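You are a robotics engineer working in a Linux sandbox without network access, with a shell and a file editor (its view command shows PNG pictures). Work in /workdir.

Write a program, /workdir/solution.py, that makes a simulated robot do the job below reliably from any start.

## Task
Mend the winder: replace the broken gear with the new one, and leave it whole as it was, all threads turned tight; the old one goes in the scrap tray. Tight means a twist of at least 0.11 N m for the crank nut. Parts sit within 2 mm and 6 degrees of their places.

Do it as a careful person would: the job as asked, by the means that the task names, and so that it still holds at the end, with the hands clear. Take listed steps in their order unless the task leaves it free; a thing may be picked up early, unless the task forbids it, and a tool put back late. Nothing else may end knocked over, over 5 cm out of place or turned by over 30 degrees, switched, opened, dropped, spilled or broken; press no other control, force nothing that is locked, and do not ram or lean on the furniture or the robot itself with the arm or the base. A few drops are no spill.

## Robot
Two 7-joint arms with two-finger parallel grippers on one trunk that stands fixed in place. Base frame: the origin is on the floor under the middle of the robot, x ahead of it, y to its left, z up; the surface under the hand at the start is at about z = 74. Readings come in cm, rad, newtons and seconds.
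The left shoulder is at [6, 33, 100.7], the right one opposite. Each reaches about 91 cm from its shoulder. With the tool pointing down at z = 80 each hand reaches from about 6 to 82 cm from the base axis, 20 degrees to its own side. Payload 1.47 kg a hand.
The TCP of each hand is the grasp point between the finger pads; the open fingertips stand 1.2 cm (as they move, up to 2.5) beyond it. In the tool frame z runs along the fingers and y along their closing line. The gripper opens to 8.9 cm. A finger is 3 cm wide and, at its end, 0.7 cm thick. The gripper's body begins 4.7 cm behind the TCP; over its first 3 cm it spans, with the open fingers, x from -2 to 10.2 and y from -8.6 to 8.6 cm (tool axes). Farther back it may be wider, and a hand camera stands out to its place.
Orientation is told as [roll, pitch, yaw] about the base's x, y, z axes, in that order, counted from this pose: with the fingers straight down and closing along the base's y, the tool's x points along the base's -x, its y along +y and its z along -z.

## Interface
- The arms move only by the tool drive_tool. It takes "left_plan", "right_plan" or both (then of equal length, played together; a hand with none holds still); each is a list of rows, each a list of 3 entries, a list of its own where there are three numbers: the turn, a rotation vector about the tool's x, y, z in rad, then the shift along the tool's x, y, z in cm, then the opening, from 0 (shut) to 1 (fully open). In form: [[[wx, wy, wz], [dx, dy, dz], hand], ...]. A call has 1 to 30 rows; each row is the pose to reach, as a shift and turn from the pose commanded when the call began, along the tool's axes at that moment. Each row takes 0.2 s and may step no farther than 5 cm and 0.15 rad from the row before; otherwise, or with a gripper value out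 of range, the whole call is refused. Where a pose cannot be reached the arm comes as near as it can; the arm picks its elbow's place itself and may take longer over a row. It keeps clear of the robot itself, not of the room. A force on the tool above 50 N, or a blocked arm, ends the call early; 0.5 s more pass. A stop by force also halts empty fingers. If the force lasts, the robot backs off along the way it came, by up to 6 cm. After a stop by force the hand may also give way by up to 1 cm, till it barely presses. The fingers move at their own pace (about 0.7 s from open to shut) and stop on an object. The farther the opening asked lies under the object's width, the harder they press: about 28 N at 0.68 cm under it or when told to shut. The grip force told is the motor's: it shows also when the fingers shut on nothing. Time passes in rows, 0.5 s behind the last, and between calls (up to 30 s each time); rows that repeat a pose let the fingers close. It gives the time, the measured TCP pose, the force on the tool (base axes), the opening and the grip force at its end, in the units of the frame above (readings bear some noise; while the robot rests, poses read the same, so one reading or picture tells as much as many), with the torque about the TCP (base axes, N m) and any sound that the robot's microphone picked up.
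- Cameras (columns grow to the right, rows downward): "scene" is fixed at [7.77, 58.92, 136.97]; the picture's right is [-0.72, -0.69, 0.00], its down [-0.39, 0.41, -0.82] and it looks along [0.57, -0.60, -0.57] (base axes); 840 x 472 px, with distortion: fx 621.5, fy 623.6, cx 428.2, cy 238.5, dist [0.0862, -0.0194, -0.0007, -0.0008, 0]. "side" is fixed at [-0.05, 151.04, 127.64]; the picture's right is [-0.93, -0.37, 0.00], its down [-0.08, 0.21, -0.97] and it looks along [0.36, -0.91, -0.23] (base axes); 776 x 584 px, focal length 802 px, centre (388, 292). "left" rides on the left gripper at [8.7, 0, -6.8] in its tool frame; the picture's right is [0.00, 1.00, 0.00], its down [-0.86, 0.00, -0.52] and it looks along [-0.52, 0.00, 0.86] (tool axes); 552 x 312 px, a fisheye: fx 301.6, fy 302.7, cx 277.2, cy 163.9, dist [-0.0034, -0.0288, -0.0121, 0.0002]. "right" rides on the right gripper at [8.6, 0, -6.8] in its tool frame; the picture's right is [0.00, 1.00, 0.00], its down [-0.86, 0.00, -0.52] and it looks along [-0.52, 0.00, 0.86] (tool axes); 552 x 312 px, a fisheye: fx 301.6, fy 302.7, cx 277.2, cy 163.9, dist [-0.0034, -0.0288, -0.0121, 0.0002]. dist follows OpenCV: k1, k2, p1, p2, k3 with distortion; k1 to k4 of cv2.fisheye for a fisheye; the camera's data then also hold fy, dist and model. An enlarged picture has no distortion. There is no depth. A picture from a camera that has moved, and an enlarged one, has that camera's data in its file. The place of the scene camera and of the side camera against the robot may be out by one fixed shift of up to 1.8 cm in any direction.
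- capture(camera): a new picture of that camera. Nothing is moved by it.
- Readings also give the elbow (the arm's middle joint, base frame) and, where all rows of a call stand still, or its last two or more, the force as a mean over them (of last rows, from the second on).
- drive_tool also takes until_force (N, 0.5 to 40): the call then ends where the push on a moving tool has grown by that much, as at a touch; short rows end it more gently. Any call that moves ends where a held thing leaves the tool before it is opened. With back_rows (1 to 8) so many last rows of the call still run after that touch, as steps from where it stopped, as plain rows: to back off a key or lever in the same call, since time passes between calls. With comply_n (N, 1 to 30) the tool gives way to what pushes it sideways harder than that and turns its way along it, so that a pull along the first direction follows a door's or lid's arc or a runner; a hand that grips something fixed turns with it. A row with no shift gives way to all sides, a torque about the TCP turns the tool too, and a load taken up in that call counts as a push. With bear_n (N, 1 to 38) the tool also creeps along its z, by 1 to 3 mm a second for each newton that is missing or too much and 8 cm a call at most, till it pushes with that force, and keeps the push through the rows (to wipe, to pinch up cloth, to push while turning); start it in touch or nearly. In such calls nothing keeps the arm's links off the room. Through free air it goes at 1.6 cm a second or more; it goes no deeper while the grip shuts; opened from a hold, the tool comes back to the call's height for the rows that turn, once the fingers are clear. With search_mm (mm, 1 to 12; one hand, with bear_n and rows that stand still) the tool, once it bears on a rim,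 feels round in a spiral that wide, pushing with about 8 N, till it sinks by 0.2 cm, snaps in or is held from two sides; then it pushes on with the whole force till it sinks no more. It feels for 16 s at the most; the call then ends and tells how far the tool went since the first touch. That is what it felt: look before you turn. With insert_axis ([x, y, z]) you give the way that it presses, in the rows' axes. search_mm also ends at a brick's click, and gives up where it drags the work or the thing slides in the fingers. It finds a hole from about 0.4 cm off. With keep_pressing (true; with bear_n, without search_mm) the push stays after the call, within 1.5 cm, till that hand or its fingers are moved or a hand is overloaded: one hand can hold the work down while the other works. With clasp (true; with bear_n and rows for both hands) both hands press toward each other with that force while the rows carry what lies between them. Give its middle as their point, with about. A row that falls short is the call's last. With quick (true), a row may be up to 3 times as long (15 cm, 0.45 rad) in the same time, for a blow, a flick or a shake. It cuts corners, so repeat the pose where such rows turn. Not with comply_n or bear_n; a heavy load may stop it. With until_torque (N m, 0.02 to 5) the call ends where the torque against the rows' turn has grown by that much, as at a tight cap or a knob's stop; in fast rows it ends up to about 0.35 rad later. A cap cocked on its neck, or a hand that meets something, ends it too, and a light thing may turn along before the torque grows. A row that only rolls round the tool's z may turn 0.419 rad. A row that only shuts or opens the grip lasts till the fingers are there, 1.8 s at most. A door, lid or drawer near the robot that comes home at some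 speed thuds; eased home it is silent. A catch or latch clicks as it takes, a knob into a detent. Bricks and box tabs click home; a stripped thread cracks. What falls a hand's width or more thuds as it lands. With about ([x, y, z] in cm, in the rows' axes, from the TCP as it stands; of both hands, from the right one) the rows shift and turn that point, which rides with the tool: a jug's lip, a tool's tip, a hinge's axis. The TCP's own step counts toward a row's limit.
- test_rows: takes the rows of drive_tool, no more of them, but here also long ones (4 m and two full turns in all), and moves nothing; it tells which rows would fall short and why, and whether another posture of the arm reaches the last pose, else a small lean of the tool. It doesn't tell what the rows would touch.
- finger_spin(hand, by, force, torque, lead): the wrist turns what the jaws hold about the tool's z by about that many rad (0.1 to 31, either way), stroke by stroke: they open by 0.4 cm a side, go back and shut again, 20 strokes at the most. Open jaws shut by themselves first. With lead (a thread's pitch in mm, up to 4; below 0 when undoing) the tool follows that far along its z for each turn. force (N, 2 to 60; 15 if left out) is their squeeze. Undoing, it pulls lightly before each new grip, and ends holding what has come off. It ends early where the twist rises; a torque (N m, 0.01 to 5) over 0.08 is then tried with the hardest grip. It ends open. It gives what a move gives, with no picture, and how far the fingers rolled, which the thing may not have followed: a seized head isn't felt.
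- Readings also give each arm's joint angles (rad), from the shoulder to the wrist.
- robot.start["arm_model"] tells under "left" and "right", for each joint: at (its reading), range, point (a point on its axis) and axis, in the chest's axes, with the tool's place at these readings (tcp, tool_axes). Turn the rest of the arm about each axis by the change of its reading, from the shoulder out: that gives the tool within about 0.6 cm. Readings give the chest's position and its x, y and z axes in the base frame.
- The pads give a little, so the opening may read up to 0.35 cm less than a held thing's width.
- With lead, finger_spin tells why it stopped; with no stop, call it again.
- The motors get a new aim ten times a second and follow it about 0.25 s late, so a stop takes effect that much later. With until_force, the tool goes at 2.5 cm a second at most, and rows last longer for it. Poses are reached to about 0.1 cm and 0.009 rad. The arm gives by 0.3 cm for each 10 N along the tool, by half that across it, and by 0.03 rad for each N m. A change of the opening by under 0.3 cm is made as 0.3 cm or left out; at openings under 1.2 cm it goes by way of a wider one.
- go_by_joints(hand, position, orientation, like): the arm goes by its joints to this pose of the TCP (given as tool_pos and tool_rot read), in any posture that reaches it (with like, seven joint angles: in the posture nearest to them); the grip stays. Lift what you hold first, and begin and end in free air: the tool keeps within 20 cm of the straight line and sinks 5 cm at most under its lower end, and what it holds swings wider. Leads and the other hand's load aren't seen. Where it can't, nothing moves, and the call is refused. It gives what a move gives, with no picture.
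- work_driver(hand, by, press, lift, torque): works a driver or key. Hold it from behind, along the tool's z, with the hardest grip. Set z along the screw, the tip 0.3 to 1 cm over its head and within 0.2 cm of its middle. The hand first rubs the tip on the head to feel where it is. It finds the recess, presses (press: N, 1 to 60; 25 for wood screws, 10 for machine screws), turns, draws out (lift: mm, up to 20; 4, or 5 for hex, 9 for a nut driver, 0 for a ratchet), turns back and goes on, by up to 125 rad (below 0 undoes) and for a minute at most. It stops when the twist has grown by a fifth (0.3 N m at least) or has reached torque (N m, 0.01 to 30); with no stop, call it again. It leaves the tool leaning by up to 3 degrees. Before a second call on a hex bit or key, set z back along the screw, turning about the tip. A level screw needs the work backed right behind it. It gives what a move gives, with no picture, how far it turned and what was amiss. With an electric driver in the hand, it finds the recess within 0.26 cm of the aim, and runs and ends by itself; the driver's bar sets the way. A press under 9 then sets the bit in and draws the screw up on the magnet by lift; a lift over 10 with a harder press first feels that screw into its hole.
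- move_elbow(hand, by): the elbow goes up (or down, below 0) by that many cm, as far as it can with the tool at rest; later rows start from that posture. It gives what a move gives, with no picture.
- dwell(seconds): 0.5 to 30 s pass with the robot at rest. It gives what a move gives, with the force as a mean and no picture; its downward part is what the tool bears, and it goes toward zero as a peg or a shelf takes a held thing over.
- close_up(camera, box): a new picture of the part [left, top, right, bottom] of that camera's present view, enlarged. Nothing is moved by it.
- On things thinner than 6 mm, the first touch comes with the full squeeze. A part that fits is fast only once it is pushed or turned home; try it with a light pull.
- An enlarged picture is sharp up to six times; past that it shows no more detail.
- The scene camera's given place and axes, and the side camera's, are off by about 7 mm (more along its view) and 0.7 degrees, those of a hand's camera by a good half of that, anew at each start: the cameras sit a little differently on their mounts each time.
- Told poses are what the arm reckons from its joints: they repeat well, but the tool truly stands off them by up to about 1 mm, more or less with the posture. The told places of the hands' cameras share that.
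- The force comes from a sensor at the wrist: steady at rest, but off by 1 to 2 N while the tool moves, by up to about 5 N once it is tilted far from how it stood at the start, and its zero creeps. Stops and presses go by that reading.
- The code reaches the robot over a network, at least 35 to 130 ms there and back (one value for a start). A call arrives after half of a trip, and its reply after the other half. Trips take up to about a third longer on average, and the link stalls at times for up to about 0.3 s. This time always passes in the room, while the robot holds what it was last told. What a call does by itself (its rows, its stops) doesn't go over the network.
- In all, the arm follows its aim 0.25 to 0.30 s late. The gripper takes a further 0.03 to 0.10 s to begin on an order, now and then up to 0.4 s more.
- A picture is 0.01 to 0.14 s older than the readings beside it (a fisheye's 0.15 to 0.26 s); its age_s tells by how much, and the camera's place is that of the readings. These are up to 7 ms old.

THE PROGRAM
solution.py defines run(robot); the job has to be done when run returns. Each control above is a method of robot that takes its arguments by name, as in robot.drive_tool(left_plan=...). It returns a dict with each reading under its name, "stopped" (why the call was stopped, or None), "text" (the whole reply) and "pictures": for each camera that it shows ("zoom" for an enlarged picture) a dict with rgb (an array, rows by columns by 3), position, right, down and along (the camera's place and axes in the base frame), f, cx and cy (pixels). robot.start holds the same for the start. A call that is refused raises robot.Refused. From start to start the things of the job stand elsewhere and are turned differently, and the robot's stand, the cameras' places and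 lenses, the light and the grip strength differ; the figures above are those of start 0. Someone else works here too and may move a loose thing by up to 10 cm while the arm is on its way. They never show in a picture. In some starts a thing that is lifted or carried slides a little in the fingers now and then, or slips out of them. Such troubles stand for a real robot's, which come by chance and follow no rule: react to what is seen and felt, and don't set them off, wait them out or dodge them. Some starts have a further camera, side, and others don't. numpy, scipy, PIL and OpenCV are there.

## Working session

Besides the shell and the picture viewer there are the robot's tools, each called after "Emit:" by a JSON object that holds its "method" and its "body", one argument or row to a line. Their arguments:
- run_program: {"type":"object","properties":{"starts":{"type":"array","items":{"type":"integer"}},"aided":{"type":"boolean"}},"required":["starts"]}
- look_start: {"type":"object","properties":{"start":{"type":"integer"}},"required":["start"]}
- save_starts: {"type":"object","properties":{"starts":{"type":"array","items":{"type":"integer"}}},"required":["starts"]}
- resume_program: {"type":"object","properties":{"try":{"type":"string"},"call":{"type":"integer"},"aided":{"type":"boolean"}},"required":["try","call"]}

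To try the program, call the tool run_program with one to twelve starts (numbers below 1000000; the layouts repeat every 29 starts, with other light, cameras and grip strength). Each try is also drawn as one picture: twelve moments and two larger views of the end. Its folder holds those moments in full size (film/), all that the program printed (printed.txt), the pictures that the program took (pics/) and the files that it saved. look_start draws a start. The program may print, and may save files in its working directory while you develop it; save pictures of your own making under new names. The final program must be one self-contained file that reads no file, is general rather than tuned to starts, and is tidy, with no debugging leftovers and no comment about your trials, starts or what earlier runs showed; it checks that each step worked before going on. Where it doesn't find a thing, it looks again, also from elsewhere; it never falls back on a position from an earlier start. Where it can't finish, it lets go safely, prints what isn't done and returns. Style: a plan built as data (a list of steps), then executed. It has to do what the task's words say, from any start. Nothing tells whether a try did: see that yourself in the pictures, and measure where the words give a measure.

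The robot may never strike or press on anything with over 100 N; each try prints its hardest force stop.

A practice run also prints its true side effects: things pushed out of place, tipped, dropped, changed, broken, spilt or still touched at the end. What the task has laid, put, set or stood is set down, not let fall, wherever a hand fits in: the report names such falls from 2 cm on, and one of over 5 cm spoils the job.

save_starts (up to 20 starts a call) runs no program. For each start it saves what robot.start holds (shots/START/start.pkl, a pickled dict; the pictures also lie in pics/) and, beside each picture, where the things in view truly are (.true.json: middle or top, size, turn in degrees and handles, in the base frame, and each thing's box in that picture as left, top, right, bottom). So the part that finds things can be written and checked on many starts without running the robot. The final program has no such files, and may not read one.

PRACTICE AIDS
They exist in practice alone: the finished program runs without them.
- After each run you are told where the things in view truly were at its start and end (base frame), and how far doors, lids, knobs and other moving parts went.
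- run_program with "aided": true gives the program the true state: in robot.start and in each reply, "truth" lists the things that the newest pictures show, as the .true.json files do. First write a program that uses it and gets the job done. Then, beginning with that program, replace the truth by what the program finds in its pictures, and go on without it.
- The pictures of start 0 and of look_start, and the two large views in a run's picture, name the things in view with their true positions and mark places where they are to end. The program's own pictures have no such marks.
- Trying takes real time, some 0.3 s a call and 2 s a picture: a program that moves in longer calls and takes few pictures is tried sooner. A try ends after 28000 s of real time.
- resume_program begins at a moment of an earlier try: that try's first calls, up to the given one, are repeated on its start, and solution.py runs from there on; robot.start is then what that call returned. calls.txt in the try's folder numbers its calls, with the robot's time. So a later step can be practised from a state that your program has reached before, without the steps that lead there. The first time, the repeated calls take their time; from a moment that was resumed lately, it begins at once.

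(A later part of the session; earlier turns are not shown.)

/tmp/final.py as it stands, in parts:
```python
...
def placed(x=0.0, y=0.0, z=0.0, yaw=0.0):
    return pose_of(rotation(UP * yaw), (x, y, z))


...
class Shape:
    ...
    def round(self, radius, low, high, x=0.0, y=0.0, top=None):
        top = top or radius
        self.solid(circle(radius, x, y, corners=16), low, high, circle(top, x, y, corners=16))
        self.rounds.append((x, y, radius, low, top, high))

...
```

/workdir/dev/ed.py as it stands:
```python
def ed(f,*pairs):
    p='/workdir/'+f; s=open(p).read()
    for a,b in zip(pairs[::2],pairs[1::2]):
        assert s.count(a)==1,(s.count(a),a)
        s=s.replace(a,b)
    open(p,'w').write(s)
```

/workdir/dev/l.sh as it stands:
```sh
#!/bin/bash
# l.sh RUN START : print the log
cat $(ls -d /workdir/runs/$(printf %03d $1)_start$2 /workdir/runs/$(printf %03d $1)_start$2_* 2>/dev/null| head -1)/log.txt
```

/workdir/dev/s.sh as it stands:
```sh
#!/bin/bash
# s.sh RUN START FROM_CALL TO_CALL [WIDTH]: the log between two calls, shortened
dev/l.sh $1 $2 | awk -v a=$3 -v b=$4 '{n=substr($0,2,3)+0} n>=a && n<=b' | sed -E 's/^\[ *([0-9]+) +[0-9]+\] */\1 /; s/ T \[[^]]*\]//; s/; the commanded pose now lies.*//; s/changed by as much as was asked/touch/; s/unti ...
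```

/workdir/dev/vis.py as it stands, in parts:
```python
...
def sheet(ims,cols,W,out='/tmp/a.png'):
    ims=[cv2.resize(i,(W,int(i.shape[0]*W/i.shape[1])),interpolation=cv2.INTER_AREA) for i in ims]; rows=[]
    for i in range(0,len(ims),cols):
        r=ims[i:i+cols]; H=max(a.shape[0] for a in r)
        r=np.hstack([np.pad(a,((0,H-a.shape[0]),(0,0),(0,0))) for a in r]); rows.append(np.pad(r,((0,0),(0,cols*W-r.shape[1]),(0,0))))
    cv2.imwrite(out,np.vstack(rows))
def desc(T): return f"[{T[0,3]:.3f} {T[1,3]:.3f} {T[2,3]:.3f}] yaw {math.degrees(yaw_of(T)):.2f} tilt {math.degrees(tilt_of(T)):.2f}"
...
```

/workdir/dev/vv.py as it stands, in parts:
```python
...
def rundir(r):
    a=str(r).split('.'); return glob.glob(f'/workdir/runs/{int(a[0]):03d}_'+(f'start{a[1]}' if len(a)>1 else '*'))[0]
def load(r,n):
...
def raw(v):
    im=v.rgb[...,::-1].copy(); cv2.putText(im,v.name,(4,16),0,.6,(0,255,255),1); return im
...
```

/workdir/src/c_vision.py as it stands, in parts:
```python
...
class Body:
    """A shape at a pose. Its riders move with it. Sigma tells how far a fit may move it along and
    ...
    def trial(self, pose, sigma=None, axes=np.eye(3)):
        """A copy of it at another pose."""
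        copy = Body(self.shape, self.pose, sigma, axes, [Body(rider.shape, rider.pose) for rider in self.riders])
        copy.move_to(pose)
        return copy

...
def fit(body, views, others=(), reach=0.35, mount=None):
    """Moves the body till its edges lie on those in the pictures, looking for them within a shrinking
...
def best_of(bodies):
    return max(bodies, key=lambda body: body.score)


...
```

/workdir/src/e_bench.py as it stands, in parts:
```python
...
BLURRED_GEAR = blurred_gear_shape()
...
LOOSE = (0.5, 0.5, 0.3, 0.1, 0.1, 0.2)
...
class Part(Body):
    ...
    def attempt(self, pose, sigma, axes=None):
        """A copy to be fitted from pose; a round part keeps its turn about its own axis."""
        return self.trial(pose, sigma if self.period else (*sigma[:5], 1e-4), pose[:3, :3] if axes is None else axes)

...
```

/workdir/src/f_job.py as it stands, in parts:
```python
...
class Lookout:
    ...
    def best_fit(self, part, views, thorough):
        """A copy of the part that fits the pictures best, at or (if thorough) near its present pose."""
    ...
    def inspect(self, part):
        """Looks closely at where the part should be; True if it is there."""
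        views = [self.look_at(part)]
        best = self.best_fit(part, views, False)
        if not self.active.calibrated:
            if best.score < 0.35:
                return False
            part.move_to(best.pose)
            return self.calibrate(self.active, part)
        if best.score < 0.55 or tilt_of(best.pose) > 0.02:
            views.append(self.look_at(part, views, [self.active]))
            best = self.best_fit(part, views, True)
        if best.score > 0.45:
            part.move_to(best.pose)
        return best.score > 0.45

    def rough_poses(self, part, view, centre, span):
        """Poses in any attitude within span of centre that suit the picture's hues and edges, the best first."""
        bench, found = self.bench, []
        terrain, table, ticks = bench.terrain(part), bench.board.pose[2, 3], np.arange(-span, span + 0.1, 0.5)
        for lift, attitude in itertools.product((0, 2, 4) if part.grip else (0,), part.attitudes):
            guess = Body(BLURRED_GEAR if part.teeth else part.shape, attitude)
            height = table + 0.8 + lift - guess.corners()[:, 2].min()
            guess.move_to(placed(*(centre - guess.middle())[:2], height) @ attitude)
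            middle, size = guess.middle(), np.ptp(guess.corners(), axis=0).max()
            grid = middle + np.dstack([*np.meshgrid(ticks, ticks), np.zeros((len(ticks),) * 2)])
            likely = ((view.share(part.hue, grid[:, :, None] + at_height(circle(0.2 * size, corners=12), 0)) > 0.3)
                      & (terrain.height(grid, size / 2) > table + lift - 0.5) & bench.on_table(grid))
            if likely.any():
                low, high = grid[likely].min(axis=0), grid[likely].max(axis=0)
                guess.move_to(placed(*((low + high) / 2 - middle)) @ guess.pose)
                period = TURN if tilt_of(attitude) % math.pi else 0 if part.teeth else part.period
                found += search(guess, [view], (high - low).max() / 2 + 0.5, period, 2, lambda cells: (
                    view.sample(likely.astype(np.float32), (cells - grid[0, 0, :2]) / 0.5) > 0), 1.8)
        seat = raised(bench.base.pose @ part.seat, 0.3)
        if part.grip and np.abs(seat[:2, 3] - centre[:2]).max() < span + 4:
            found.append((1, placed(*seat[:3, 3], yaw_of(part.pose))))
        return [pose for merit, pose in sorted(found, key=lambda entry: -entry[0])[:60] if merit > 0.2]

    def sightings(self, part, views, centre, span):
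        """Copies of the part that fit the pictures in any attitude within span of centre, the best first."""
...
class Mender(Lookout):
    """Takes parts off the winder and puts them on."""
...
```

Emit:
{"method": "run_program", "body": {
  "starts": [112,113,114,115,116,117,118,119,120,121,122,123]
}}

```text
start 112: the program ran to its end; ended at 816 s after 227 calls; force stops 0; side effects: none; picture: runs/033_start112/film.png
truly, at the start (base frame, cm): winder base middle [54.4, 1.0, 80.1], turned -75.0 degrees; new gear middle [69.8, -21.3, 76.4], turned -128.0 degrees; spindle pinion middle [53.2, 5.5, 78.3], turned -75.0 degrees; gear guard middle [54.6, -0.1, 78.8], turned -75.0 degrees; winder crank middle [56.1, -5.5, 80.7], turned -75.0 degrees; winding cone middle [53.2, 5.5, 83.3], turned -75.0 degrees; crank nut middle [55.6, -3.8, 80.9], turned -75.0 degrees; broken gear middle [55.6, -3.8, 78.3], turned -75.0 degrees; scrap tray top [54.0, -18.4, 75.2], turned 4.0 degrees; scrap tray middle [54.0, -18.4, 75.8], turned -86.0 degrees; winder parts board middle [58.0, 3.2, 74.4], turned -86.0 degrees
truly, at the end (base frame, cm): winder base middle [54.4, 1.0, 80.1], turned -75.0 degrees; new gear middle [55.6, -3.7, 78.3], turned -165.0 degrees; spindle pinion middle [53.2, 5.6, 78.3], turned -75.0 degrees; gear guard middle [54.6, 0.0, 78.8], turned -75.0 degrees; winder crank middle [56.0, -5.5, 80.7], turned -75.0 degrees; winding cone middle [53.2, 5.6, 83.3], turned -75.0 degrees; crank nut middle [55.6, -3.7, 80.9], turned -25.0 degrees; broken gear middle [54.1, -18.4, 76.8], turned -75.0 degrees; scrap tray top [54.0, -18.4, 75.2], turned 4.0 degrees; lavender soap middle [57.0, 65.0, 75.0], turned -95.0 degrees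; scrap tray middle [54.0, -18.4, 75.8], turned -86.0 degrees; cedar ring middle [58.0, 73.0, 74.8], turned 90.0 degrees; folded jumper middle [40.4, 80.5, 78.3], turned -89.0 degrees; folded jumper middle [41.0, 81.3, 75.8], turned -91.0 degrees
calls 227 pictures 52 t 816 real 1476

start 113: the program ran to its end; ended at 854 s after 246 calls; force stops 0; side effects: none; picture: runs/033_start113/film.png
truly, at the start (base frame, cm): winder base middle [59.9, 21.4, 80.1], turned -86.0 degrees; new gear middle [70.9, -16.2, 76.3], turned 176.0 degrees; gear guard middle [60.0, 20.2, 78.8], turned -86.0 degrees; winder crank middle [60.5, 14.6, 80.7], turned -86.0 degrees; winding cone middle [59.6, 26.0, 83.3], turned -86.0 degrees; crank nut middle [60.3, 16.5, 80.9], turned -86.0 degrees; broken gear middle [60.3, 16.5, 78.3], turned -86.0 degrees; scrap tray top [65.7, 1.0, 75.2], turned 78.0 degrees; winder parts board middle [59.1, 12.5, 74.4], turned -93.0 degrees; scrap tray middle [65.7, 1.0, 75.8], turned -12.0 degrees
truly, at the end (base frame, cm): winder base middle [59.6, 21.4, 80.1], turned -86.0 degrees; new gear middle [59.9, 16.5, 78.3], turned -86.0 degrees; gear guard middle [59.7, 20.3, 78.8], turned -86.0 degrees; winder crank middle [60.1, 14.7, 80.7], turned -86.0 degrees; winding cone middle [59.3, 26.1, 83.3], turned -86.0 degrees; crank nut middle [59.9, 16.5, 80.9], turned 8.0 degrees; broken gear middle [65.8, 1.0, 76.8], turned -86.0 degrees; scrap tray top [65.7, 1.0, 75.2], turned 78.0 degrees; lavender soap middle [57.0, 70.0, 75.0], turned -95.0 degrees; cedar ring middle [58.0, 78.0, 74.8], turned 90.0 degrees; winder parts board middle [59.1, 12.5, 74.4], turned -93.0 degrees
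calls 246 pictures 54 t 854 real 1564

start 114: the program ran to its end; ended at 199 s after 86 calls; force stops 0; side effects: none; picture: runs/033_start114/film.png
truly, at the start (base frame, cm): winder base middle [72.1, 13.9, 80.1], turned -99.0 degrees; new gear middle [78.8, -11.1, 76.4], turned 92.0 degrees; gear guard middle [71.9, 12.8, 78.8], turned -99.0 degrees; winder crank middle [71.0, 7.2, 80.7], turned -99.0 degrees; winding cone middle [72.8, 18.5, 83.3], turned -99.0 degrees; crank nut middle [71.3, 9.0, 80.9], turned -99.0 degrees; broken gear middle [71.3, 9.0, 78.3], turned -99.0 degrees; scrap tray top [62.6, -6.2, 75.2], turned -1.0 degrees; scrap tray middle [62.6, -6.2, 75.8], turned -91.0 degrees
truly, at the end (base frame, cm): winder base middle [72.1, 13.9, 80.1], turned -99.0 degrees; new gear middle [78.8, -11.1, 76.4], turned 92.0 degrees; gear guard middle [71.9, 12.8, 78.8], turned -99.0 degrees; winder crank middle [71.0, 7.2, 80.7], turned -99.0 degrees; winding cone middle [72.8, 18.5, 83.3], turned -99.0 degrees; crank nut middle [71.3, 9.0, 80.9], turned -99.0 degrees; broken gear middle [71.3, 9.0, 78.3], turned -99.0 degrees; scrap tray top [62.6, -6.2, 75.2], turned -1.0 degrees; lavender soap middle [67.0, 70.0, 75.0], turned -95.0 degrees
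Stopped: the winder is nowhere to be seen. Not done: take the cone off, unscrew the crank nut, take the crank off, take the guard off, lay the broken gear in the scrap tray, see how the small wheels stand, put the new gear on, put the guard on, put the crank on, screw the crank nut tight, put the cone on, see that the crank points as it did.
calls 86 pictures 35 t 199 real 360

start 115: the program ran to its end; ended at 906 s after 271 calls; force stops 0; side effects: none; picture: runs/033_start115/film.png
truly, at the start (base frame, cm): winder base middle [58.6, 3.5, 80.1], turned -87.0 degrees; new gear middle [64.9, -16.4, 76.4], turned 70.0 degrees; spindle pinion middle [58.3, 8.2, 78.3], turned -87.0 degrees; gear guard middle [58.6, 2.4, 78.8], turned -87.0 degrees; winder crank middle [58.9, -3.2, 80.7], turned -87.0 degrees; winding cone middle [58.3, 8.2, 83.3], turned -87.0 degrees; crank nut middle [58.8, -1.4, 80.9], turned -87.0 degrees; broken gear middle [58.8, -1.4, 78.3], turned -87.0 degrees; scrap tray top [50.7, -14.1, 75.2], turned -7.0 degrees; scrap tray middle [50.7, -14.1, 75.8], turned -97.0 degrees; winder parts board middle [58.5, 6.3, 74.4], turned -97.0 degrees
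truly, at the end (base frame, cm): winder base middle [58.6, 3.5, 80.1], turned -87.0 degrees; new gear middle [58.8, -1.4, 78.3], turned 92.0 degrees; spindle pinion middle [58.3, 8.2, 78.3], turned -87.0 degrees; gear guard middle [58.6, 2.5, 78.8], turned -87.0 degrees; winder crank middle [58.9, -3.2, 80.7], turned -88.0 degrees; winding cone middle [58.3, 8.2, 83.3], turned -87.0 degrees; crank nut middle [58.8, -1.4, 80.9], turned -125.0 degrees; broken gear middle [50.7, -14.0, 76.8], turned -87.0 degrees; scrap tray top [50.7, -14.1, 75.2], turned -7.0 degrees; lavender soap middle [57.0, 65.0, 75.0], turned -95.0 degrees; cedar ring middle [58.0, 73.0, 74.8], turned 90.0 degrees; scrap tray middle [50.7, -14.1, 75.8], turned -97.0 degrees; folded jumper middle [40.4, 80.5, 78.3], turned -89.0 degrees; folded jumper middle [41.0, 81.3, 75.8], turned -91.0 degrees
calls 271 pictures 60 t 906 real 1715

start 116: the program ran to its end; ended at 788 s after 217 calls; force stops 0; side effects: none; picture: runs/033_start116/film.png
truly, at the start (base frame, cm): winder base middle [60.4, 18.5, 80.1], turned -119.0 degrees; new gear middle [64.1, -11.7, 76.4], turned -112.0 degrees; gear guard middle [59.8, 17.5, 78.8], turned -119.0 degrees; winder crank middle [57.0, 12.6, 80.7], turned -119.0 degrees; winding cone middle [62.6, 22.5, 83.3], turned -119.0 degrees; crank nut middle [57.9, 14.2, 80.9], turned -119.0 degrees; broken gear middle [57.9, 14.2, 78.3], turned -119.0 degrees; scrap tray top [52.2, -2.5, 75.2], turned -4.0 degrees; scrap tray middle [52.2, -2.5, 75.8], turned -94.0 degrees; winder parts board middle [58.9, 18.3, 74.4], turned -94.0 degrees
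truly, at the end (base frame, cm): winder base middle [60.2, 18.4, 80.1], turned -120.0 degrees; new gear middle [57.8, 14.2, 78.3], turned -121.0 degrees; gear guard middle [59.6, 17.4, 78.8], turned -120.0 degrees; winder crank middle [56.8, 12.6, 80.7], turned -121.0 degrees; winding cone middle [62.6, 22.4, 83.3], turned -119.0 degrees; crank nut middle [57.8, 14.1, 80.9], turned -27.0 degrees; broken gear middle [52.2, -2.5, 76.8], turned -119.0 degrees; scrap tray top [52.2, -2.5, 75.2], turned -4.0 degrees; lavender soap middle [57.0, 70.0, 75.0], turned -95.0 degrees; winder parts board middle [58.9, 18.3, 74.4], turned -94.0 degrees; cedar ring middle [58.0, 78.0, 74.8], turned 90.0 degrees
calls 217 pictures 49 t 788 real 1545

start 117: the program ran to its end; ended at 1380 s after 502 calls; force stops 0; side effects: none; picture: runs/033_start117/film.png
truly, at the start (base frame, cm): winder base middle [63.8, 19.9, 80.1], turned -93.0 degrees; new gear middle [71.1, -14.5, 76.4], turned 44.0 degrees; spindle pinion middle [64.0, 24.6, 78.3], turned -93.0 degrees; gear guard middle [63.7, 18.8, 78.8], turned -93.0 degrees; winder crank middle [63.4, 13.2, 80.7], turned -93.0 degrees; winding cone middle [64.0, 24.6, 83.3], turned -93.0 degrees; crank nut middle [63.5, 15.0, 80.9], turned -93.0 degrees; broken gear middle [63.5, 15.0, 78.3], turned -93.0 degrees; scrap tray top [52.7, -1.8, 75.2], turned 9.0 degrees; scrap tray middle [52.7, -1.8, 75.8], turned -81.0 degrees; winder parts board middle [59.4, 18.7, 74.4], turned -90.0 degrees
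truly, at the end (base frame, cm): winder base middle [63.8, 20.0, 80.1], turned -94.0 degrees; new gear middle [63.4, 15.1, 78.3], turned 177.0 degrees; spindle pinion middle [64.0, 24.7, 78.3], turned -93.0 degrees; gear guard middle [63.7, 18.9, 78.8], turned -94.0 degrees; winder crank middle [63.3, 13.3, 80.7], turned -93.0 degrees; winding cone middle [35.9, 25.7, 78.7], turned -92.0 degrees; crank nut middle [62.2, 18.5, 79.4], turned 81.0 degrees; broken gear middle [52.6, -1.7, 76.8], turned -93.0 degrees; scrap tray top [52.7, -1.8, 75.2], turned 9.0 degrees; lavender soap middle [57.0, 70.0, 75.0], turned -95.0 degrees; winder parts board middle [59.4, 18.7, 74.4], turned -90.0 degrees; cedar ring middle [58.0, 78.0, 74.8], turned 90.0 degrees
the new gear slipped out of the left hand; looking again
the nut is gone from between the fingers; looking again
no hand can stand the nut up; looking again
no hand can stand the nut up; looking again
the nut is not where it was; looking again
no hand can stand the nut up; looking again
no hand can stand the nut up; looking again
no hand can stand the nut up; looking again
no hand can stand the nut up; looking again
no hand can stand the nut up; looking again
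no hand can stand the nut up; looking again
no hand can stand the nut up; looking again
no hand can stand the nut up; looking again
Stopped: no attempt with the nut worked. Not done: screw the crank nut tight, put the cone on, see that the crank points as it did.
calls 502 pictures 171 t 1380 real 2086

start 118: the program ran to its end; ended at 817 s after 237 calls; force stops 0; side effects: none; picture: runs/033_start118/film.png
truly, at the start (base frame, cm): winder base middle [55.1, 20.2, 80.1], turned -91.0 degrees; new gear middle [69.5, -6.9, 76.4], turned 95.0 degrees; gear guard middle [55.1, 19.0, 78.8], turned -91.0 degrees; winder crank middle [55.0, 13.4, 80.7], turned -91.0 degrees; winding cone middle [55.2, 24.8, 83.3], turned -91.0 degrees; crank nut middle [55.0, 15.2, 80.9], turned -91.0 degrees; broken gear middle [55.0, 15.2, 78.3], turned -91.0 degrees; scrap tray top [56.0, 0.2, 75.2], turned 71.0 degrees; scrap tray middle [56.0, 0.2, 75.8], turned -19.0 degrees; winder parts board middle [58.3, 11.6, 74.4], turned -89.0 degrees
truly, at the end (base frame, cm): winder base middle [55.0, 20.1, 80.1], turned -91.0 degrees; new gear middle [54.9, 15.2, 78.3], turned 92.0 degrees; gear guard middle [54.9, 19.0, 78.8], turned -91.0 degrees; winder crank middle [54.9, 13.4, 80.7], turned -88.0 degrees; winding cone middle [55.1, 24.8, 83.3], turned -92.0 degrees; crank nut middle [54.9, 15.2, 80.9], turned -160.0 degrees; broken gear middle [56.0, 0.3, 76.8], turned -91.0 degrees; scrap tray top [56.0, 0.3, 75.2], turned 71.0 degrees; lavender soap middle [57.0, 65.0, 75.0], turned -95.0 degrees; cedar ring middle [58.0, 73.0, 74.8], turned 90.0 degrees; folded jumper middle [40.4, 80.5, 78.3], turned -89.0 degrees; folded jumper middle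 [41.0, 81.3, 75.8], turned -91.0 degrees; winder parts board middle [58.3, 11.6, 74.4], turned -89.0 degrees
calls 237 pictures 53 t 817 real 1546

start 119: the program ran to its end; ended at 792 s after 232 calls; force stops 0; side effects: none; picture: runs/033_start119/film.png
truly, at the start (base frame, cm): winder base middle [58.0, 12.2, 80.1], turned -68.0 degrees; new gear middle [63.3, -22.7, 76.4], turned -25.0 degrees; gear guard middle [58.5, 11.1, 78.8], turned -68.0 degrees; winder crank middle [60.6, 5.9, 80.7], turned -68.0 degrees; winding cone middle [56.3, 16.5, 83.3], turned -68.0 degrees; crank nut middle [59.9, 7.6, 80.9], turned -68.0 degrees; broken gear middle [59.9, 7.6, 78.3], turned -68.0 degrees; scrap tray top [51.2, -14.0, 75.2], turned -4.0 degrees; scrap tray middle [51.2, -14.0, 75.8], turned -94.0 degrees; winder parts board middle [58.1, 6.7, 74.4], turned -94.0 degrees; lavender soap middle [57.0, 60.0, 75.0], turned -95.0 degrees
truly, at the end (base frame, cm): winder base middle [58.0, 12.2, 80.1], turned -68.0 degrees; new gear middle [59.8, 7.7, 78.3], turned -71.0 degrees; gear guard middle [58.4, 11.2, 78.8], turned -68.0 degrees; winder crank middle [60.4, 5.9, 80.7], turned -71.0 degrees; winding cone middle [56.3, 16.5, 83.3], turned -68.0 degrees; crank nut middle [59.9, 7.6, 80.9], turned -61.0 degrees; broken gear middle [51.4, -14.0, 76.8], turned -68.0 degrees; scrap tray top [51.2, -14.0, 75.2], turned -4.0 degrees; lavender soap middle [57.0, 60.0, 75.0], turned -95.0 degrees; cedar ring middle [58.0, 68.0, 74.8], turned 90.0 degrees; folded jumper middle [40.4, 75.5, 78.3], turned -89.0 degrees; folded jumper middle [41.0, 76.3, 75.8], turned -91.0 degrees; scrap tray middle [51.2, -14.0, 75.8], turned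 -94.0 degrees; woollens tray middle [38.5, 78.5, 75.1], turned -90.0 degrees
calls 232 pictures 53 t 792 real 1506

start 120: the program ran to its end; ended at 778 s after 232 calls; force stops 0; side effects: none; picture: runs/033_start120/film.png
truly, at the start (base frame, cm): winder base middle [61.8, 10.5, 80.1], turned -75.0 degrees; new gear middle [70.9, -32.3, 76.4], turned -132.0 degrees; gear guard middle [62.1, 9.4, 78.8], turned -75.0 degrees; winder crank middle [63.5, 3.9, 80.7], turned -75.0 degrees; winding cone middle [60.6, 15.0, 83.3], turned -75.0 degrees; crank nut middle [63.1, 5.7, 80.9], turned -75.0 degrees; broken gear middle [63.1, 5.7, 78.3], turned -75.0 degrees; scrap tray top [65.9, -14.9, 75.2], turned -50.0 degrees; winder parts board middle [63.4, -3.7, 74.4], turned -90.0 degrees; scrap tray middle [65.9, -14.9, 75.8], turned -140.0 degrees; lavender soap middle [62.0, 50.0, 75.0], turned -95.0 degrees
truly, at the end (base frame, cm): winder base middle [61.8, 10.5, 80.1], turned -76.0 degrees; new gear middle [63.0, 5.7, 78.3], turned -74.0 degrees; gear guard middle [62.0, 9.4, 78.8], turned -76.0 degrees; winder crank middle [63.5, 4.0, 80.7], turned -74.0 degrees; winding cone middle [60.7, 15.0, 83.3], turned -76.0 degrees; crank nut middle [63.0, 5.7, 80.9], turned -69.0 degrees; broken gear middle [65.8, -14.8, 76.8], turned -75.0 degrees; scrap tray top [65.9, -14.9, 75.2], turned -50.0 degrees; folded jumper middle [45.4, 65.5, 78.3], turned -89.0 degrees; lavender soap middle [62.0, 50.0, 75.0], turned -95.0 degrees; folded jumper middle [46.0, 66.3, 75.8], turned -91.0 degrees; cedar ring middle [63.0, 58.0, 74.8], turned 90.0 degrees; woollens tray middle [43.5, 68.5, 75.1], turned -90.0 degrees; scrap tray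 middle [65.9, -14.9, 75.8], turned -140.0 degrees
calls 232 pictures 54 t 778 real 1412

start 121: the program ran to its end; ended at 913 s after 267 calls; force stops 0; side effects: none; picture: runs/033_start121/film.png
truly, at the start (base frame, cm): winder base middle [55.3, 6.0, 80.1], turned -102.0 degrees; new gear middle [65.8, -27.8, 76.4], turned -23.0 degrees; gear guard middle [55.0, 4.9, 78.8], turned -102.0 degrees; winder crank middle [53.9, -0.6, 80.7], turned -102.0 degrees; winding cone middle [56.2, 10.6, 83.3], turned -102.0 degrees; crank nut middle [54.3, 1.2, 80.9], turned -102.0 degrees; broken gear middle [54.3, 1.2, 78.3], turned -102.0 degrees; scrap tray top [52.0, -25.5, 75.2], turned -104.0 degrees; scrap tray middle [52.0, -25.5, 75.8], turned 166.0 degrees; winder parts board middle [58.0, -0.4, 74.4], turned -94.0 degrees; lavender soap middle [57.0, 55.0, 75.0], turned -95.0 degrees
truly, at the end (base frame, cm): winder base middle [55.2, 6.0, 80.1], turned -102.0 degrees; new gear middle [54.1, 1.1, 78.3], turned -12.0 degrees; gear guard middle [54.9, 4.8, 78.8], turned -102.0 degrees; winder crank middle [53.8, -0.7, 80.7], turned -102.0 degrees; winding cone middle [56.1, 10.6, 83.3], turned -102.0 degrees; crank nut middle [54.1, 1.1, 80.9], turned 37.0 degrees; broken gear middle [51.5, -25.6, 76.8], turned -101.0 degrees; scrap tray top [52.0, -25.5, 75.2], turned -104.0 degrees; lavender soap middle [57.0, 55.0, 75.0], turned -95.0 degrees; scrap tray middle [52.0, -25.5, 75.8], turned 166.0 degrees; folded jumper middle [40.4, 70.5, 78.3], turned -89.0 degrees; cedar ring middle [58.0, 63.0, 74.8], turned 90.0 degrees; folded jumper middle [41.0, 71.3, 75.8], turned -91.0 degrees; woollens tray middle [38.5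, 73.5, 75.1], turned -90.0 degrees
the nut slipped out of the left hand; looking again
the fingers did not close on the guard; looking again
calls 267 pictures 66 t 913 real 1654

start 122: the program ran to its end; ended at 992 s after 323 calls; force stops 0; side effects: none; picture: runs/033_start122/film.png
truly, at the start (base frame, cm): winder base middle [58.6, 10.3, 80.1], turned -102.0 degrees; new gear middle [67.0, -15.4, 76.4], turned -51.0 degrees; gear guard middle [58.4, 9.2, 78.8], turned -102.0 degrees; winder crank middle [57.2, 3.7, 80.7], turned -102.0 degrees; winding cone middle [59.6, 14.9, 83.3], turned -102.0 degrees; crank nut middle [57.6, 5.5, 80.9], turned -102.0 degrees; broken gear middle [57.6, 5.5, 78.3], turned -102.0 degrees; scrap tray top [51.3, -11.7, 75.2], turned -4.0 degrees; scrap tray middle [51.3, -11.7, 75.8], turned -94.0 degrees; winder parts board middle [58.1, 9.1, 74.4], turned -94.0 degrees
truly, at the end (base frame, cm): winder base middle [58.6, 10.3, 80.1], turned -103.0 degrees; new gear middle [57.5, 5.5, 78.3], turned -13.0 degrees; gear guard middle [58.4, 9.2, 78.8], turned -103.0 degrees; winder crank middle [57.2, 3.7, 80.7], turned -103.0 degrees; winding cone middle [59.6, 14.8, 83.3], turned -115.0 degrees; crank nut middle [57.5, 5.5, 80.9], turned 100.0 degrees; broken gear middle [51.4, -11.8, 76.8], turned -102.0 degrees; scrap tray top [51.3, -11.7, 75.2], turned -4.0 degrees; lavender soap middle [57.0, 65.0, 75.0], turned -95.0 degrees; cedar ring middle [58.0, 73.0, 74.8], turned 90.0 degrees; folded jumper middle [40.4, 80.5, 78.3], turned -89.0 degrees; scrap tray middle [51.3, -11.7, 75.8], turned -94.0 degrees; folded jumper middle [41.0, 81.3, 75.8], turned -91.0 degrees
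the cone slipped out of the left hand; looking again
calls 323 pictures 79 t 992 real 1746

start 123: the program ran to its end; ended at 803 s after 225 calls; force stops 0; side effects: none; picture: runs/033_start123/film.png
truly, at the start (base frame, cm): winder base middle [62.1, 5.8, 80.1], turned -100.0 degrees; new gear middle [69.8, -21.7, 76.4], turned 96.0 degrees; gear guard middle [61.9, 4.7, 78.8], turned -100.0 degrees; winder crank middle [61.0, -0.9, 80.7], turned -100.0 degrees; winding cone middle [62.8, 10.4, 83.3], turned -100.0 degrees; crank nut middle [61.3, 0.9, 80.9], turned -100.0 degrees; broken gear middle [61.3, 0.9, 78.3], turned -100.0 degrees; scrap tray top [50.7, -18.0, 75.2], turned -64.0 degrees; scrap tray middle [50.7, -18.0, 75.8], turned -154.0 degrees; winder parts board middle [59.1, 0.3, 74.4], turned -93.0 degrees
truly, at the end (base frame, cm): winder base middle [62.0, 5.8, 80.1], turned -100.0 degrees; new gear middle [61.2, 0.9, 78.3], turned 81.0 degrees; gear guard middle [61.9, 4.6, 78.8], turned -100.0 degrees; winder crank middle [60.9, -0.9, 80.7], turned -99.0 degrees; winding cone middle [62.8, 10.4, 83.3], turned -100.0 degrees; crank nut middle [61.2, 0.9, 80.9], turned -93.0 degrees; broken gear middle [50.7, -17.9, 76.8], turned -100.0 degrees; scrap tray top [50.7, -18.0, 75.2], turned -64.0 degrees; lavender soap middle [57.0, 55.0, 75.0], turned -95.0 degrees; folded jumper middle [40.4, 70.5, 78.3], turned -89.0 degrees; cedar ring middle [58.0, 63.0, 74.8], turned 90.0 degrees; folded jumper middle [41.0, 71.3, 75.8], turned -91.0 degrees; scrap tray middle [50.7, -18.0, 75.8], turned -154.0 degrees; woollens tray middle [38.5, 73.5, 75.1], turned -90.0 degrees
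calls 225 pictures 52 t 802 real 1477
```

```bash
cd /workdir; dev/s.sh 33 114 0 30 170 | grep -v "^[0-9]* \. " | head -24; python - <<'E'
exec(open('/workdir/dev/vv.py').read().split("if __name__")[0])
d=rundir('33.114'); print(os.listdir(d+'/pics')[:8])
ims=[cv2.imread(f) for f in sorted(glob.glob(d+'/o000*'))]+[cv2.imread(d+f'/pics/000_{h}.png') for h in ('left','right') if os.path.exists(d+f'/pics/000_{h}.png')]+[raw(load('33.114',n)) for n in (1,2,3)]
sheet(ims,3,560)
E
```

```text
0 survey
0 fit in survey v[0, 0] score 0.56 n390 [69.34 14.93 74.01] y-91.6 t0.0
0 locate winder
0 inspect winder
0 withdraw right
5 fit winder v[1] (False,) score 0.21 n1389 flat [71.11 9.53 74.81] y-105.4 t0.0 0.7s
5 hunt winder
7 sight winder v[2] [71.77 13.4  76.01] 1s 0.19 [73.01 9.15 75.20] y-99.4 t3.2 next 0.18/t1
10 sight winder v[3] [71.77 13.4  76.01] 1s 0.33 [71.27 6.54 75.18] y-98.7 t1.6 next 0.29/t2
12 sight winder v[4] [77.34 14.71 76.01] 1s 0.27 [72.34 8.42 75.12] y-93.3 t1.7 next 0.27/t1
14 sight winder v[5] [59.35 15.22 76.01] 1s 0.27 [61.61 4.69 74.79] y-90.9 t1.8 next 0.19/t1
18 sight winder v[6] [76.83 -3.29 76.01] 1s 0.15 [71.44 4.91 74.83] y103.2 t2.5 next 0.14/t1
20 sight winder v[7] [77.85 32.7  76.01] 1s 0.19 [74.60 33.16 74.86] y-91.0 t2.0 next 0.14/t2
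22 sight winder v[8] [58.83 -2.77 76.01] 1s 0.21 [61.99 12.21 74.56] y90.3 t1.6 next 0.16/t1
24 sight winder v[9] [59.86 33.21 76.  ] 1s 0.19 [62.48 42.63 74.31] y-174.0 t3.6 next 0.17/t2
26 sight winder v[10] [41.35 15.73 76.  ] 1s 0.11 [50.64 13.02 74.75] y-11.0 t0.5 next 0.11/t4
28 sight winder v[11] [40.84 -2.26 76.  ] 1s 0.12 [42.06 -7.76 75.36] y125.4 t2.6 next 0.10/t2
28 withdraw left
['106_zoom.png', '106_zoom.json', '101_zoom.json', '007_zoom.json', '103_zoom.png', '031_zoom.json', '054_zoom.json', '103_zoom.json']
```

View /tmp/a.png

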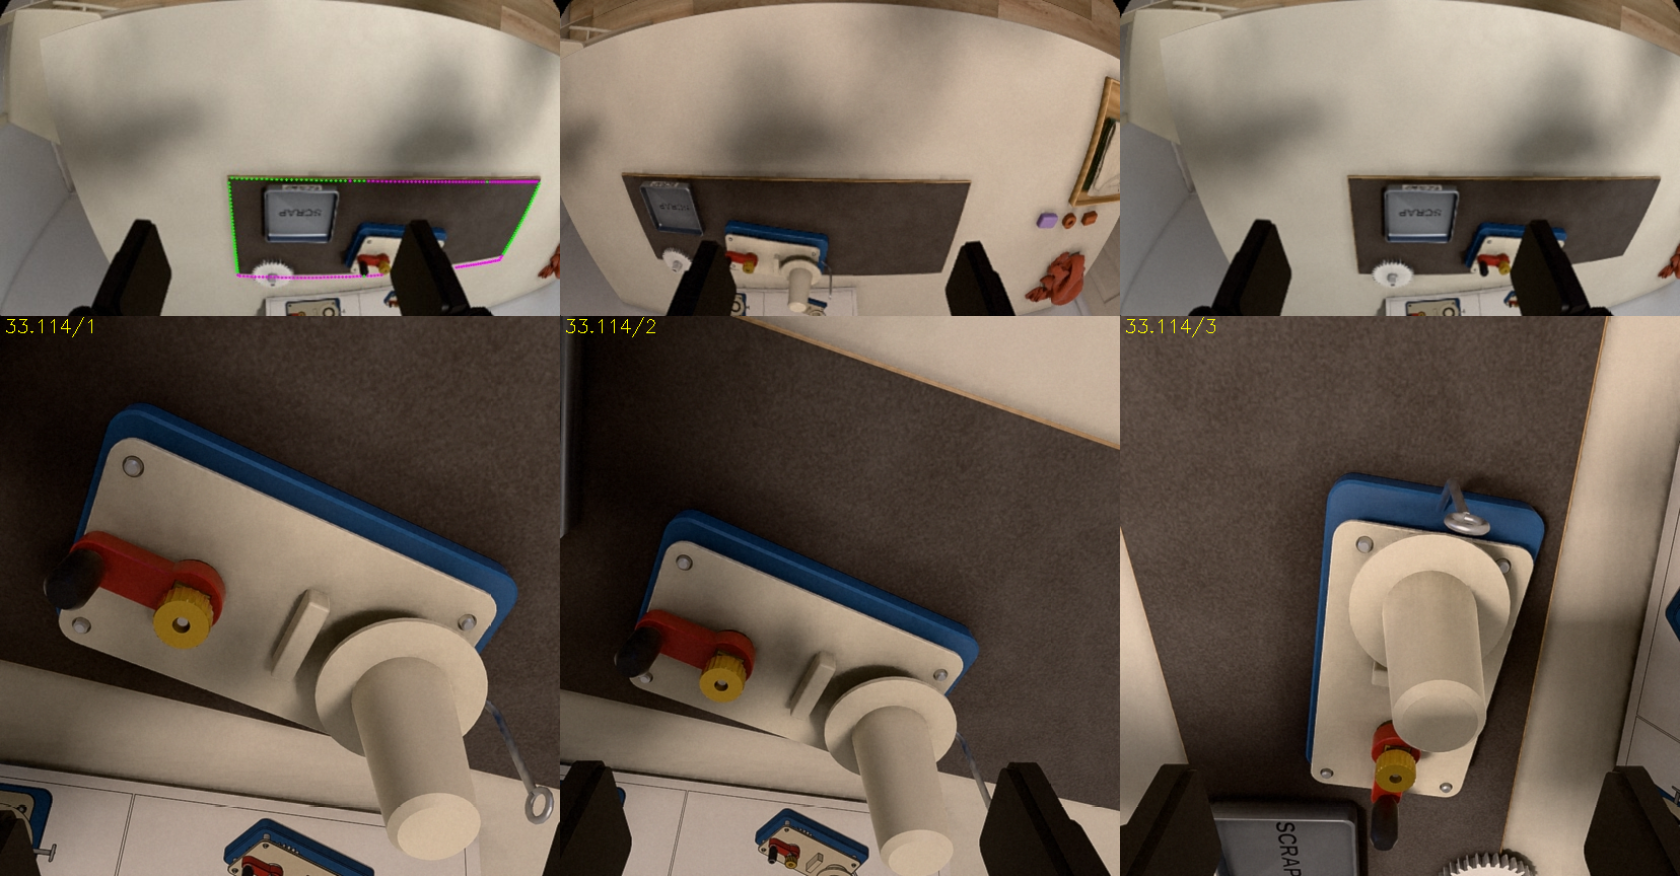

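```bash
cd /workdir; cat > dev/q2.py <<'E'
exec(open('/workdir/dev/vv.py').read().split("if __name__")[0])
class R: pass
r=R(); r.start=pickle.load(open('shots/4/start.pkl','rb'))
M=Mender(r)
for n in (1,2,3,4):
    v=load('33.114',n); M.bench=v.bench; p=v.bench.base; print('view',n,'belief',desc(p.pose))
    T=placed(71.3,9.0,74.8,math.radians(-99))
    b=best_of(fit(p.attempt(placed(x,y,z)@T,LOOSE),[v],(),0.9) for x in (-.6,0,.6) for y in (-.6,0,.6) for z in (-.8,0,.8)); print(' best',round(b.score,2),desc(b.pose))
    t=time.time(); c=M.best_fit(p,[v],True); print(' thorough',round(c.score,2),desc(c.pose),time.time()-t)
    if n>1:
        p.found=False
        for q in M.rough_poses(p,v,np.array([71.77,13.4,76]),10): print('  rough',desc(q))
E
python dev/q2.py
```

```text
view 1 belief [70.968 9.018 74.809] yaw -101.04 tilt 0.00
 best 0.65 [72.028 9.311 75.430] yaw -99.41 tilt 0.64
 thorough 0.65 [72.028 9.311 75.430] yaw -99.41 tilt 0.64 5.347265958786011
view 2 belief [70.968 9.018 74.809] yaw -101.04 tilt 0.00
 best 0.65 [71.983 9.334 75.365] yaw -99.38 tilt 0.55
 thorough 0.65 [71.984 9.334 75.365] yaw -99.38 tilt 0.55 5.33363676071167
  rough [75.172 17.698 74.809] yaw 81.59 tilt 0.00
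  rough [73.603 9.129 74.809] yaw -100.40 tilt 0.00
view 3 belief [70.968 9.018 74.809] yaw -101.04 tilt 0.00
 best 0.75 [71.434 8.292 75.479] yaw -99.36 tilt 0.41
 thorough 0.75 [71.434 8.290 75.476] yaw -99.36 tilt 0.41 4.916481971740723
  rough [70.903 5.979 74.809] yaw -100.40 tilt 0.00
  rough [72.472 14.098 74.809] yaw 81.59 tilt 0.00
view 4 belief [70.968 9.018 74.809] yaw -101.04 tilt 0.00
 best 0.74 [71.282 8.328 75.552] yaw -99.52 tilt 0.61
 thorough 0.73 [71.279 8.354 75.548] yaw -99.52 tilt 0.35 5.261617183685303
  rough [70.903 5.529 74.809] yaw -100.40 tilt 0.00
  rough [72.022 13.648 74.809] yaw 81.59 tilt 0.00
```

```bash
cd /workdir; python - <<'E'
exec(open('dev/ed.py').read())
ed('src/f_job.py','''        best = self.best_fit(part, views, False)
        if not self.active.calibrated:''','''        best = self.best_fit(part, views, not self.active.calibrated)
        if not self.active.calibrated:''','''            guess = Body(BLURRED_GEAR if part.teeth else part.shape, attitude)
''','''            guess = Body(BLURRED_GEAR, attitude) if part.teeth else part.trial(attitude)
''')
E
cat >> dev/q2.py <<'E'
        print('  sight',[(round(c.score,2),desc(c.pose)) for c in M.sightings(p,[v],np.array([71.77,13.4,76]),10)])
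E
python dev/q2.py | grep -v "best\|thor"; dev/l.sh 33 117 | grep -n "TROUBLE\|carry_out" | head -20
```

```text
view 1 belief [70.968 9.018 74.809] yaw -101.04 tilt 0.00
view 2 belief [70.968 9.018 74.809] yaw -101.04 tilt 0.00
  rough [72.253 9.129 74.809] yaw -100.40 tilt 0.00
  rough [74.081 9.500 74.809] yaw -89.28 tilt 0.00
  sight [(np.float64(0.65), '[71.982 9.334 75.367] yaw -99.39 tilt 0.55'), (np.float64(0.25), '[73.735 9.410 75.137] yaw -90.70 tilt 0.68')]
view 3 belief [70.968 9.018 74.809] yaw -101.04 tilt 0.00
  rough [71.353 7.779 74.809] yaw -100.40 tilt 0.00
  rough [71.381 7.250 74.809] yaw -89.28 tilt 0.00
  sight [(np.float64(0.75), '[71.434 8.291 75.478] yaw -99.36 tilt 0.41'), (np.float64(0.29), '[71.340 7.889 75.019] yaw -90.55 tilt 0.78')]
view 4 belief [70.968 9.018 74.809] yaw -101.04 tilt 0.00
  rough [71.661 7.733 74.809] yaw -96.69 tilt 0.00
  rough [72.870 5.457 74.809] yaw -92.98 tilt 0.00
  sight [(np.float64(0.73), '[71.279 8.356 75.549] yaw -99.52 tilt 0.35'), (np.float64(0.17), '[72.640 5.897 74.728] yaw -92.71 tilt 2.07')]
70:[ 46   141] carry_out  cone
112:[ 63   180] carry_out  nut
160:[ 87   416] carry_out  crank
199:[102   439] carry_out  guard
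239:[118   466] carry_out  broken gear
279:[134   490] carry_out  winder
301:[136   494] carry_out  new gear
361:[165   542]    TROUBLE the new gear slipped out of the left hand
467:[193   604] carry_out  guard
506:[210   636] carry_out  crank
560:[232   675] carry_out  nut
634:[253   734]   TROUBLE no hand can stand the nut up
720:[272   788]   TROUBLE no hand can stand the nut up
784:[289   841]    TROUBLE the nut is not where it was
829:[297   854]   TROUBLE no hand can stand the nut up
872:[304   876]   TROUBLE no hand can stand the nut up
1087:[383  1068]   TROUBLE no hand can stand the nut up
1137:[394  1099]   TROUBLE no hand can stand the nut up
1209:[413  1149]   TROUBLE no hand can stand the nut up
1398:[482  1313]   TROUBLE no hand can stand the nut up
```

```bash
cd /workdir; dev/s.sh 33 117 232 290 200 | grep -v "fit in s" | sed -E 's/ J \[[^]]*\]//' | cut -c1-230 | head -70
```

```text
232 fit winder v[53, 54] (False,) score 0.69 n1715 flat [63.46 14.98 74.78] y-93.4 t0.0 0.6s
232 fit crank v[53, 54] (False,) score 0.60 n608 free [63.47 15.04 78.58] y-91.6 t4.0 0.3s
232 = crank [63.47 15.04 78.58] y-91.6 t4.0 seat [0.06 0.02 0.07]
232 carry_out  nut
232 review nut
232 = nut [53.81 10.46 74.79] y106.6 t0.0 seat [10.66 -5.34  0.  ]
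232 choose_grasp nut 
232 approach left nut 
233 . l 8  -> [53.84, 10.48, 82.01] [-0.002, 0.0, -2.332] F [0.1, -0.4, 0.3] o 3.37  
234 fit nut v[55] (False,) score 0.82 n303 flat [53.85 10.66 74.79] y106.6 t0.0 0.2s
235 . l 1  -> [53.88, 10.62, 81.1] [0.0, 0.0, -2.332] F [-0.1, -0.6, 0.2] o 3.37  
236 . l 11 {'uf': 5} -> [53.87, 10.7, 77.52] [0.0, 0.0, -2.323] F [-0.1, -0.4, 0.0] o 3.37  
237 . l 1  -> [53.87, 10.7, 77.53] [0.0, 0.0, -2.323] F [-0.2, -0.2, 0.3] o 2.16  
237 lift left nut
238 . l 3 {'uf': 9} -> [53.96, 10.61, 78.58] [0.0, 0.0, -2.323] F [-0.1, -0.5, -0.6] o 2.16  
238 line_up left
239 . l 11  -> [63.46, 14.99, 84.93] [0.002, 0.0, -2.152] F [0.0, -0.5, -0.1] o 2.16  
239 see_held left winder
240 fit winder v[56] (False,) score 0.65 n1038 flat [63.45 14.87 74.79] y-93.0 t0.0 0.4s
240 = nut [63.42 14.95 82.15] y116.7 t0.1 seat [0.08 2.01 0.  ]
241 . l 3 {'uf': 3} -> [63.51, 14.91, 84.37] [0.002, 0.0, -2.152] F [-0.3, -0.3, -0.4] o 2.16  
242 . l 13 {'uf': 2.5} -> [63.53, 14.95, 83.97] [0.002, 0.0, -2.152] F [-0.2, 0.0, 0.6] o 2.16 row 7: F touch
243 . l 1 {'bear_n': 5, 'search_mm': 2, 'insert_axis': [0.00017958835083661394, -0.000507125901519189, 0.9999998552856615]} -> [63.41, 14.83, 83.66] [-0.007, 0.0, -2.148] F [-0.2, -0.1, 0.5] o 2.04 J 
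244 . l finge  {'by': 12.566370614359172, 'force': 25, 'lead': 1.0, 'torque': 0.2} -> [63.43, 15.07, 83.55] [0.002, -0.009, 2.731] F [-0.5, 0.6, 0.3] o 0.53 the
244 recover nut
245 . l 1  -> [63.44, 15.07, 83.55] [0.002, -0.009, 2.731] F [0.0, -0.3, 0.2] o 3.4  
246 . l 6  -> [63.4, 15.03, 89.54] [0.002, -0.009, 2.731] F [0.2, -0.3, -0.2] o 3.4  
246 review nut
246 locate nut
246 hunt nut
247 . l 5  -> [68.73, 12.39, 93.21] [-0.002, 0.0, 2.733] F [0.2, -0.1, 0.1] o 3.4  
248 . l 1  -> [68.73, 12.39, 93.19] [-0.002, 0.0, 2.733] F [0.0, -0.3, 0.2] o 8.84  
249 sight nut v[57] [63.36 14.8  75.99] 2s 0.57 [62.78 18.11 80.08] y84.0 t41.2 next 0.44/t137 0.44/t140 0.43/t149 0.43/t23 0
249 examine nut
250 . l 4  -> [64.67, 17.09, 90.97] [-0.002, 0.0, 2.733] F [0.1, -0.3, 0.0] o 8.84  
252 . l 13  -> [64.34, 19.13, 90.98] [0.0, -0.003, -2.244] F [0.1, -0.6, -0.1] o 8.84  
253 sight nut v[58, 59] [63.24 17.8  80.71] 9s 0.52 [62.42 17.96 79.82] y-166.6 t129.9 next 0.57/t49 0.56/t49 0.55/t49 0.55/t49 0.53
253 fit nut v[58, 59] (False,) score 0.48 n819 free [62.39 17.95 79.79] y-168.4 t129.6 0.2s
253 = nut [62.39 17.95 79.79] y-168.4 t129.6 seat [ 3.25 -0.35  2.26]
253 = nut [62.39 17.95 79.79] y-168.4 t129.6 seat [ 3.25 -0.35  2.26]
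253 stand_up nut
253 TROUBLE no hand can stand the nut up
253 recover nut
254 . l 6  -> [64.33, 19.12, 96.94] [0.0, -0.003, -2.244] F [0.0, -0.4, -0.1] o 8.84  
254 review nut
254 locate nut
254 hunt nut
255 . l 4  -> [65.89, 23.09, 93.2] [0.0, -0.003, -2.244] F [0.1, -0.3, -0.1] o 8.84  
256 sight nut v[60] [62.14 18.56 75.99] 2s 0.53 [64.71 25.08 80.05] y-0.0 t22.8 next 0.47/t64 0.46/t64 0.38/t127 0.36/t100 0.
256 examine nut
257 . l 4  -> [66.04, 26.56, 91.09] [0.002, 0.0, -2.243] F [0.1, -0.3, 0.3] o 8.84  
259 . l 13  -> [64.03, 26.64, 91.04] [0.004, -0.005, -0.932] F [-0.1, -0.3, 0.1] o 8.84  
260 sight nut v[61, 62] [64.95 25.29 80.76] 7s 0.28 [64.42 24.62 78.53] y177.0 t36.5 next 0.21/t164
261 . l 5  -> [58.69, 23.33, 93.16] [0.002, 0.003, -0.934] F [0.0, 0.0, -0.1] o 8.84  
262 sight nut v[63] [62.14 18.56 75.99] 2s 0.47 [63.29 25.06 79.80] y0.0 t29.5 next 0.42/t84 0.35/t6 0.22/t155
262 examine nut
263 . l 4  -> [62.01, 26.66, 90.73] [0.002, 0.003, -0.934] F [0.0, -0.3, 0.2] o 8.84  
265 . l 13  -> [64.04, 26.52, 90.71] [0.0, 0.002, -2.241] F [-0.2, -0.3, 0.0] o 8.84  
266 sight nut v[64, 65] [62.93 25.26 80.49] 9s 0.28 [64.41 24.83 79.43] y96.9 t46.8 next 0.22/t98 0.22/t115 0.21/t164 0.21/t168 0
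267 . l 6  -> [71.56, 22.9, 93.27] [0.002, 0.002, -2.241] F [0.0, -0.3, 0.0] o 8.84  
268 sight nut v[66] [67.9  18.4  75.99] 2s 0.48 [62.51 17.87 79.79] y-150.2 t126.5 next 0.51/t38 0.47/t37 0.42/t38 0.42/t38 0.43
268 examine nut
269 . l 5  -> [63.26, 19.74, 89.61] [0.003, -0.003, -2.241] F [0.1, -0.2, -0.2] o 8.84  
271 . l 13  -> [61.3, 19.93, 89.57] [-0.003, -0.004, -0.934] F [0.2, -0.3, -0.2] o 8.84  
272 sight nut v[67, 68] [62.24 18.5  79.28] 8s 0.50 [62.46 18.09 79.92] y-163.4 t125.2 next 0.42/t85 0.45/t67 0.44/t67 0.43/t73 0.38
272 fit nut v[67, 68] (False,) score 0.46 n825 free [62.46 18.10 79.97] y-164.5 t127.4 0.2s
272 = nut [62.46 18.10 79.97] y-164.5 t127.4 seat [ 3.38 -0.17  2.22]
272 = nut [62.46 18.10 79.97] y-164.5 t127.4 seat [ 3.38 -0.17  2.22]
272 stand_up nut
272 TROUBLE no hand can stand the nut up
```

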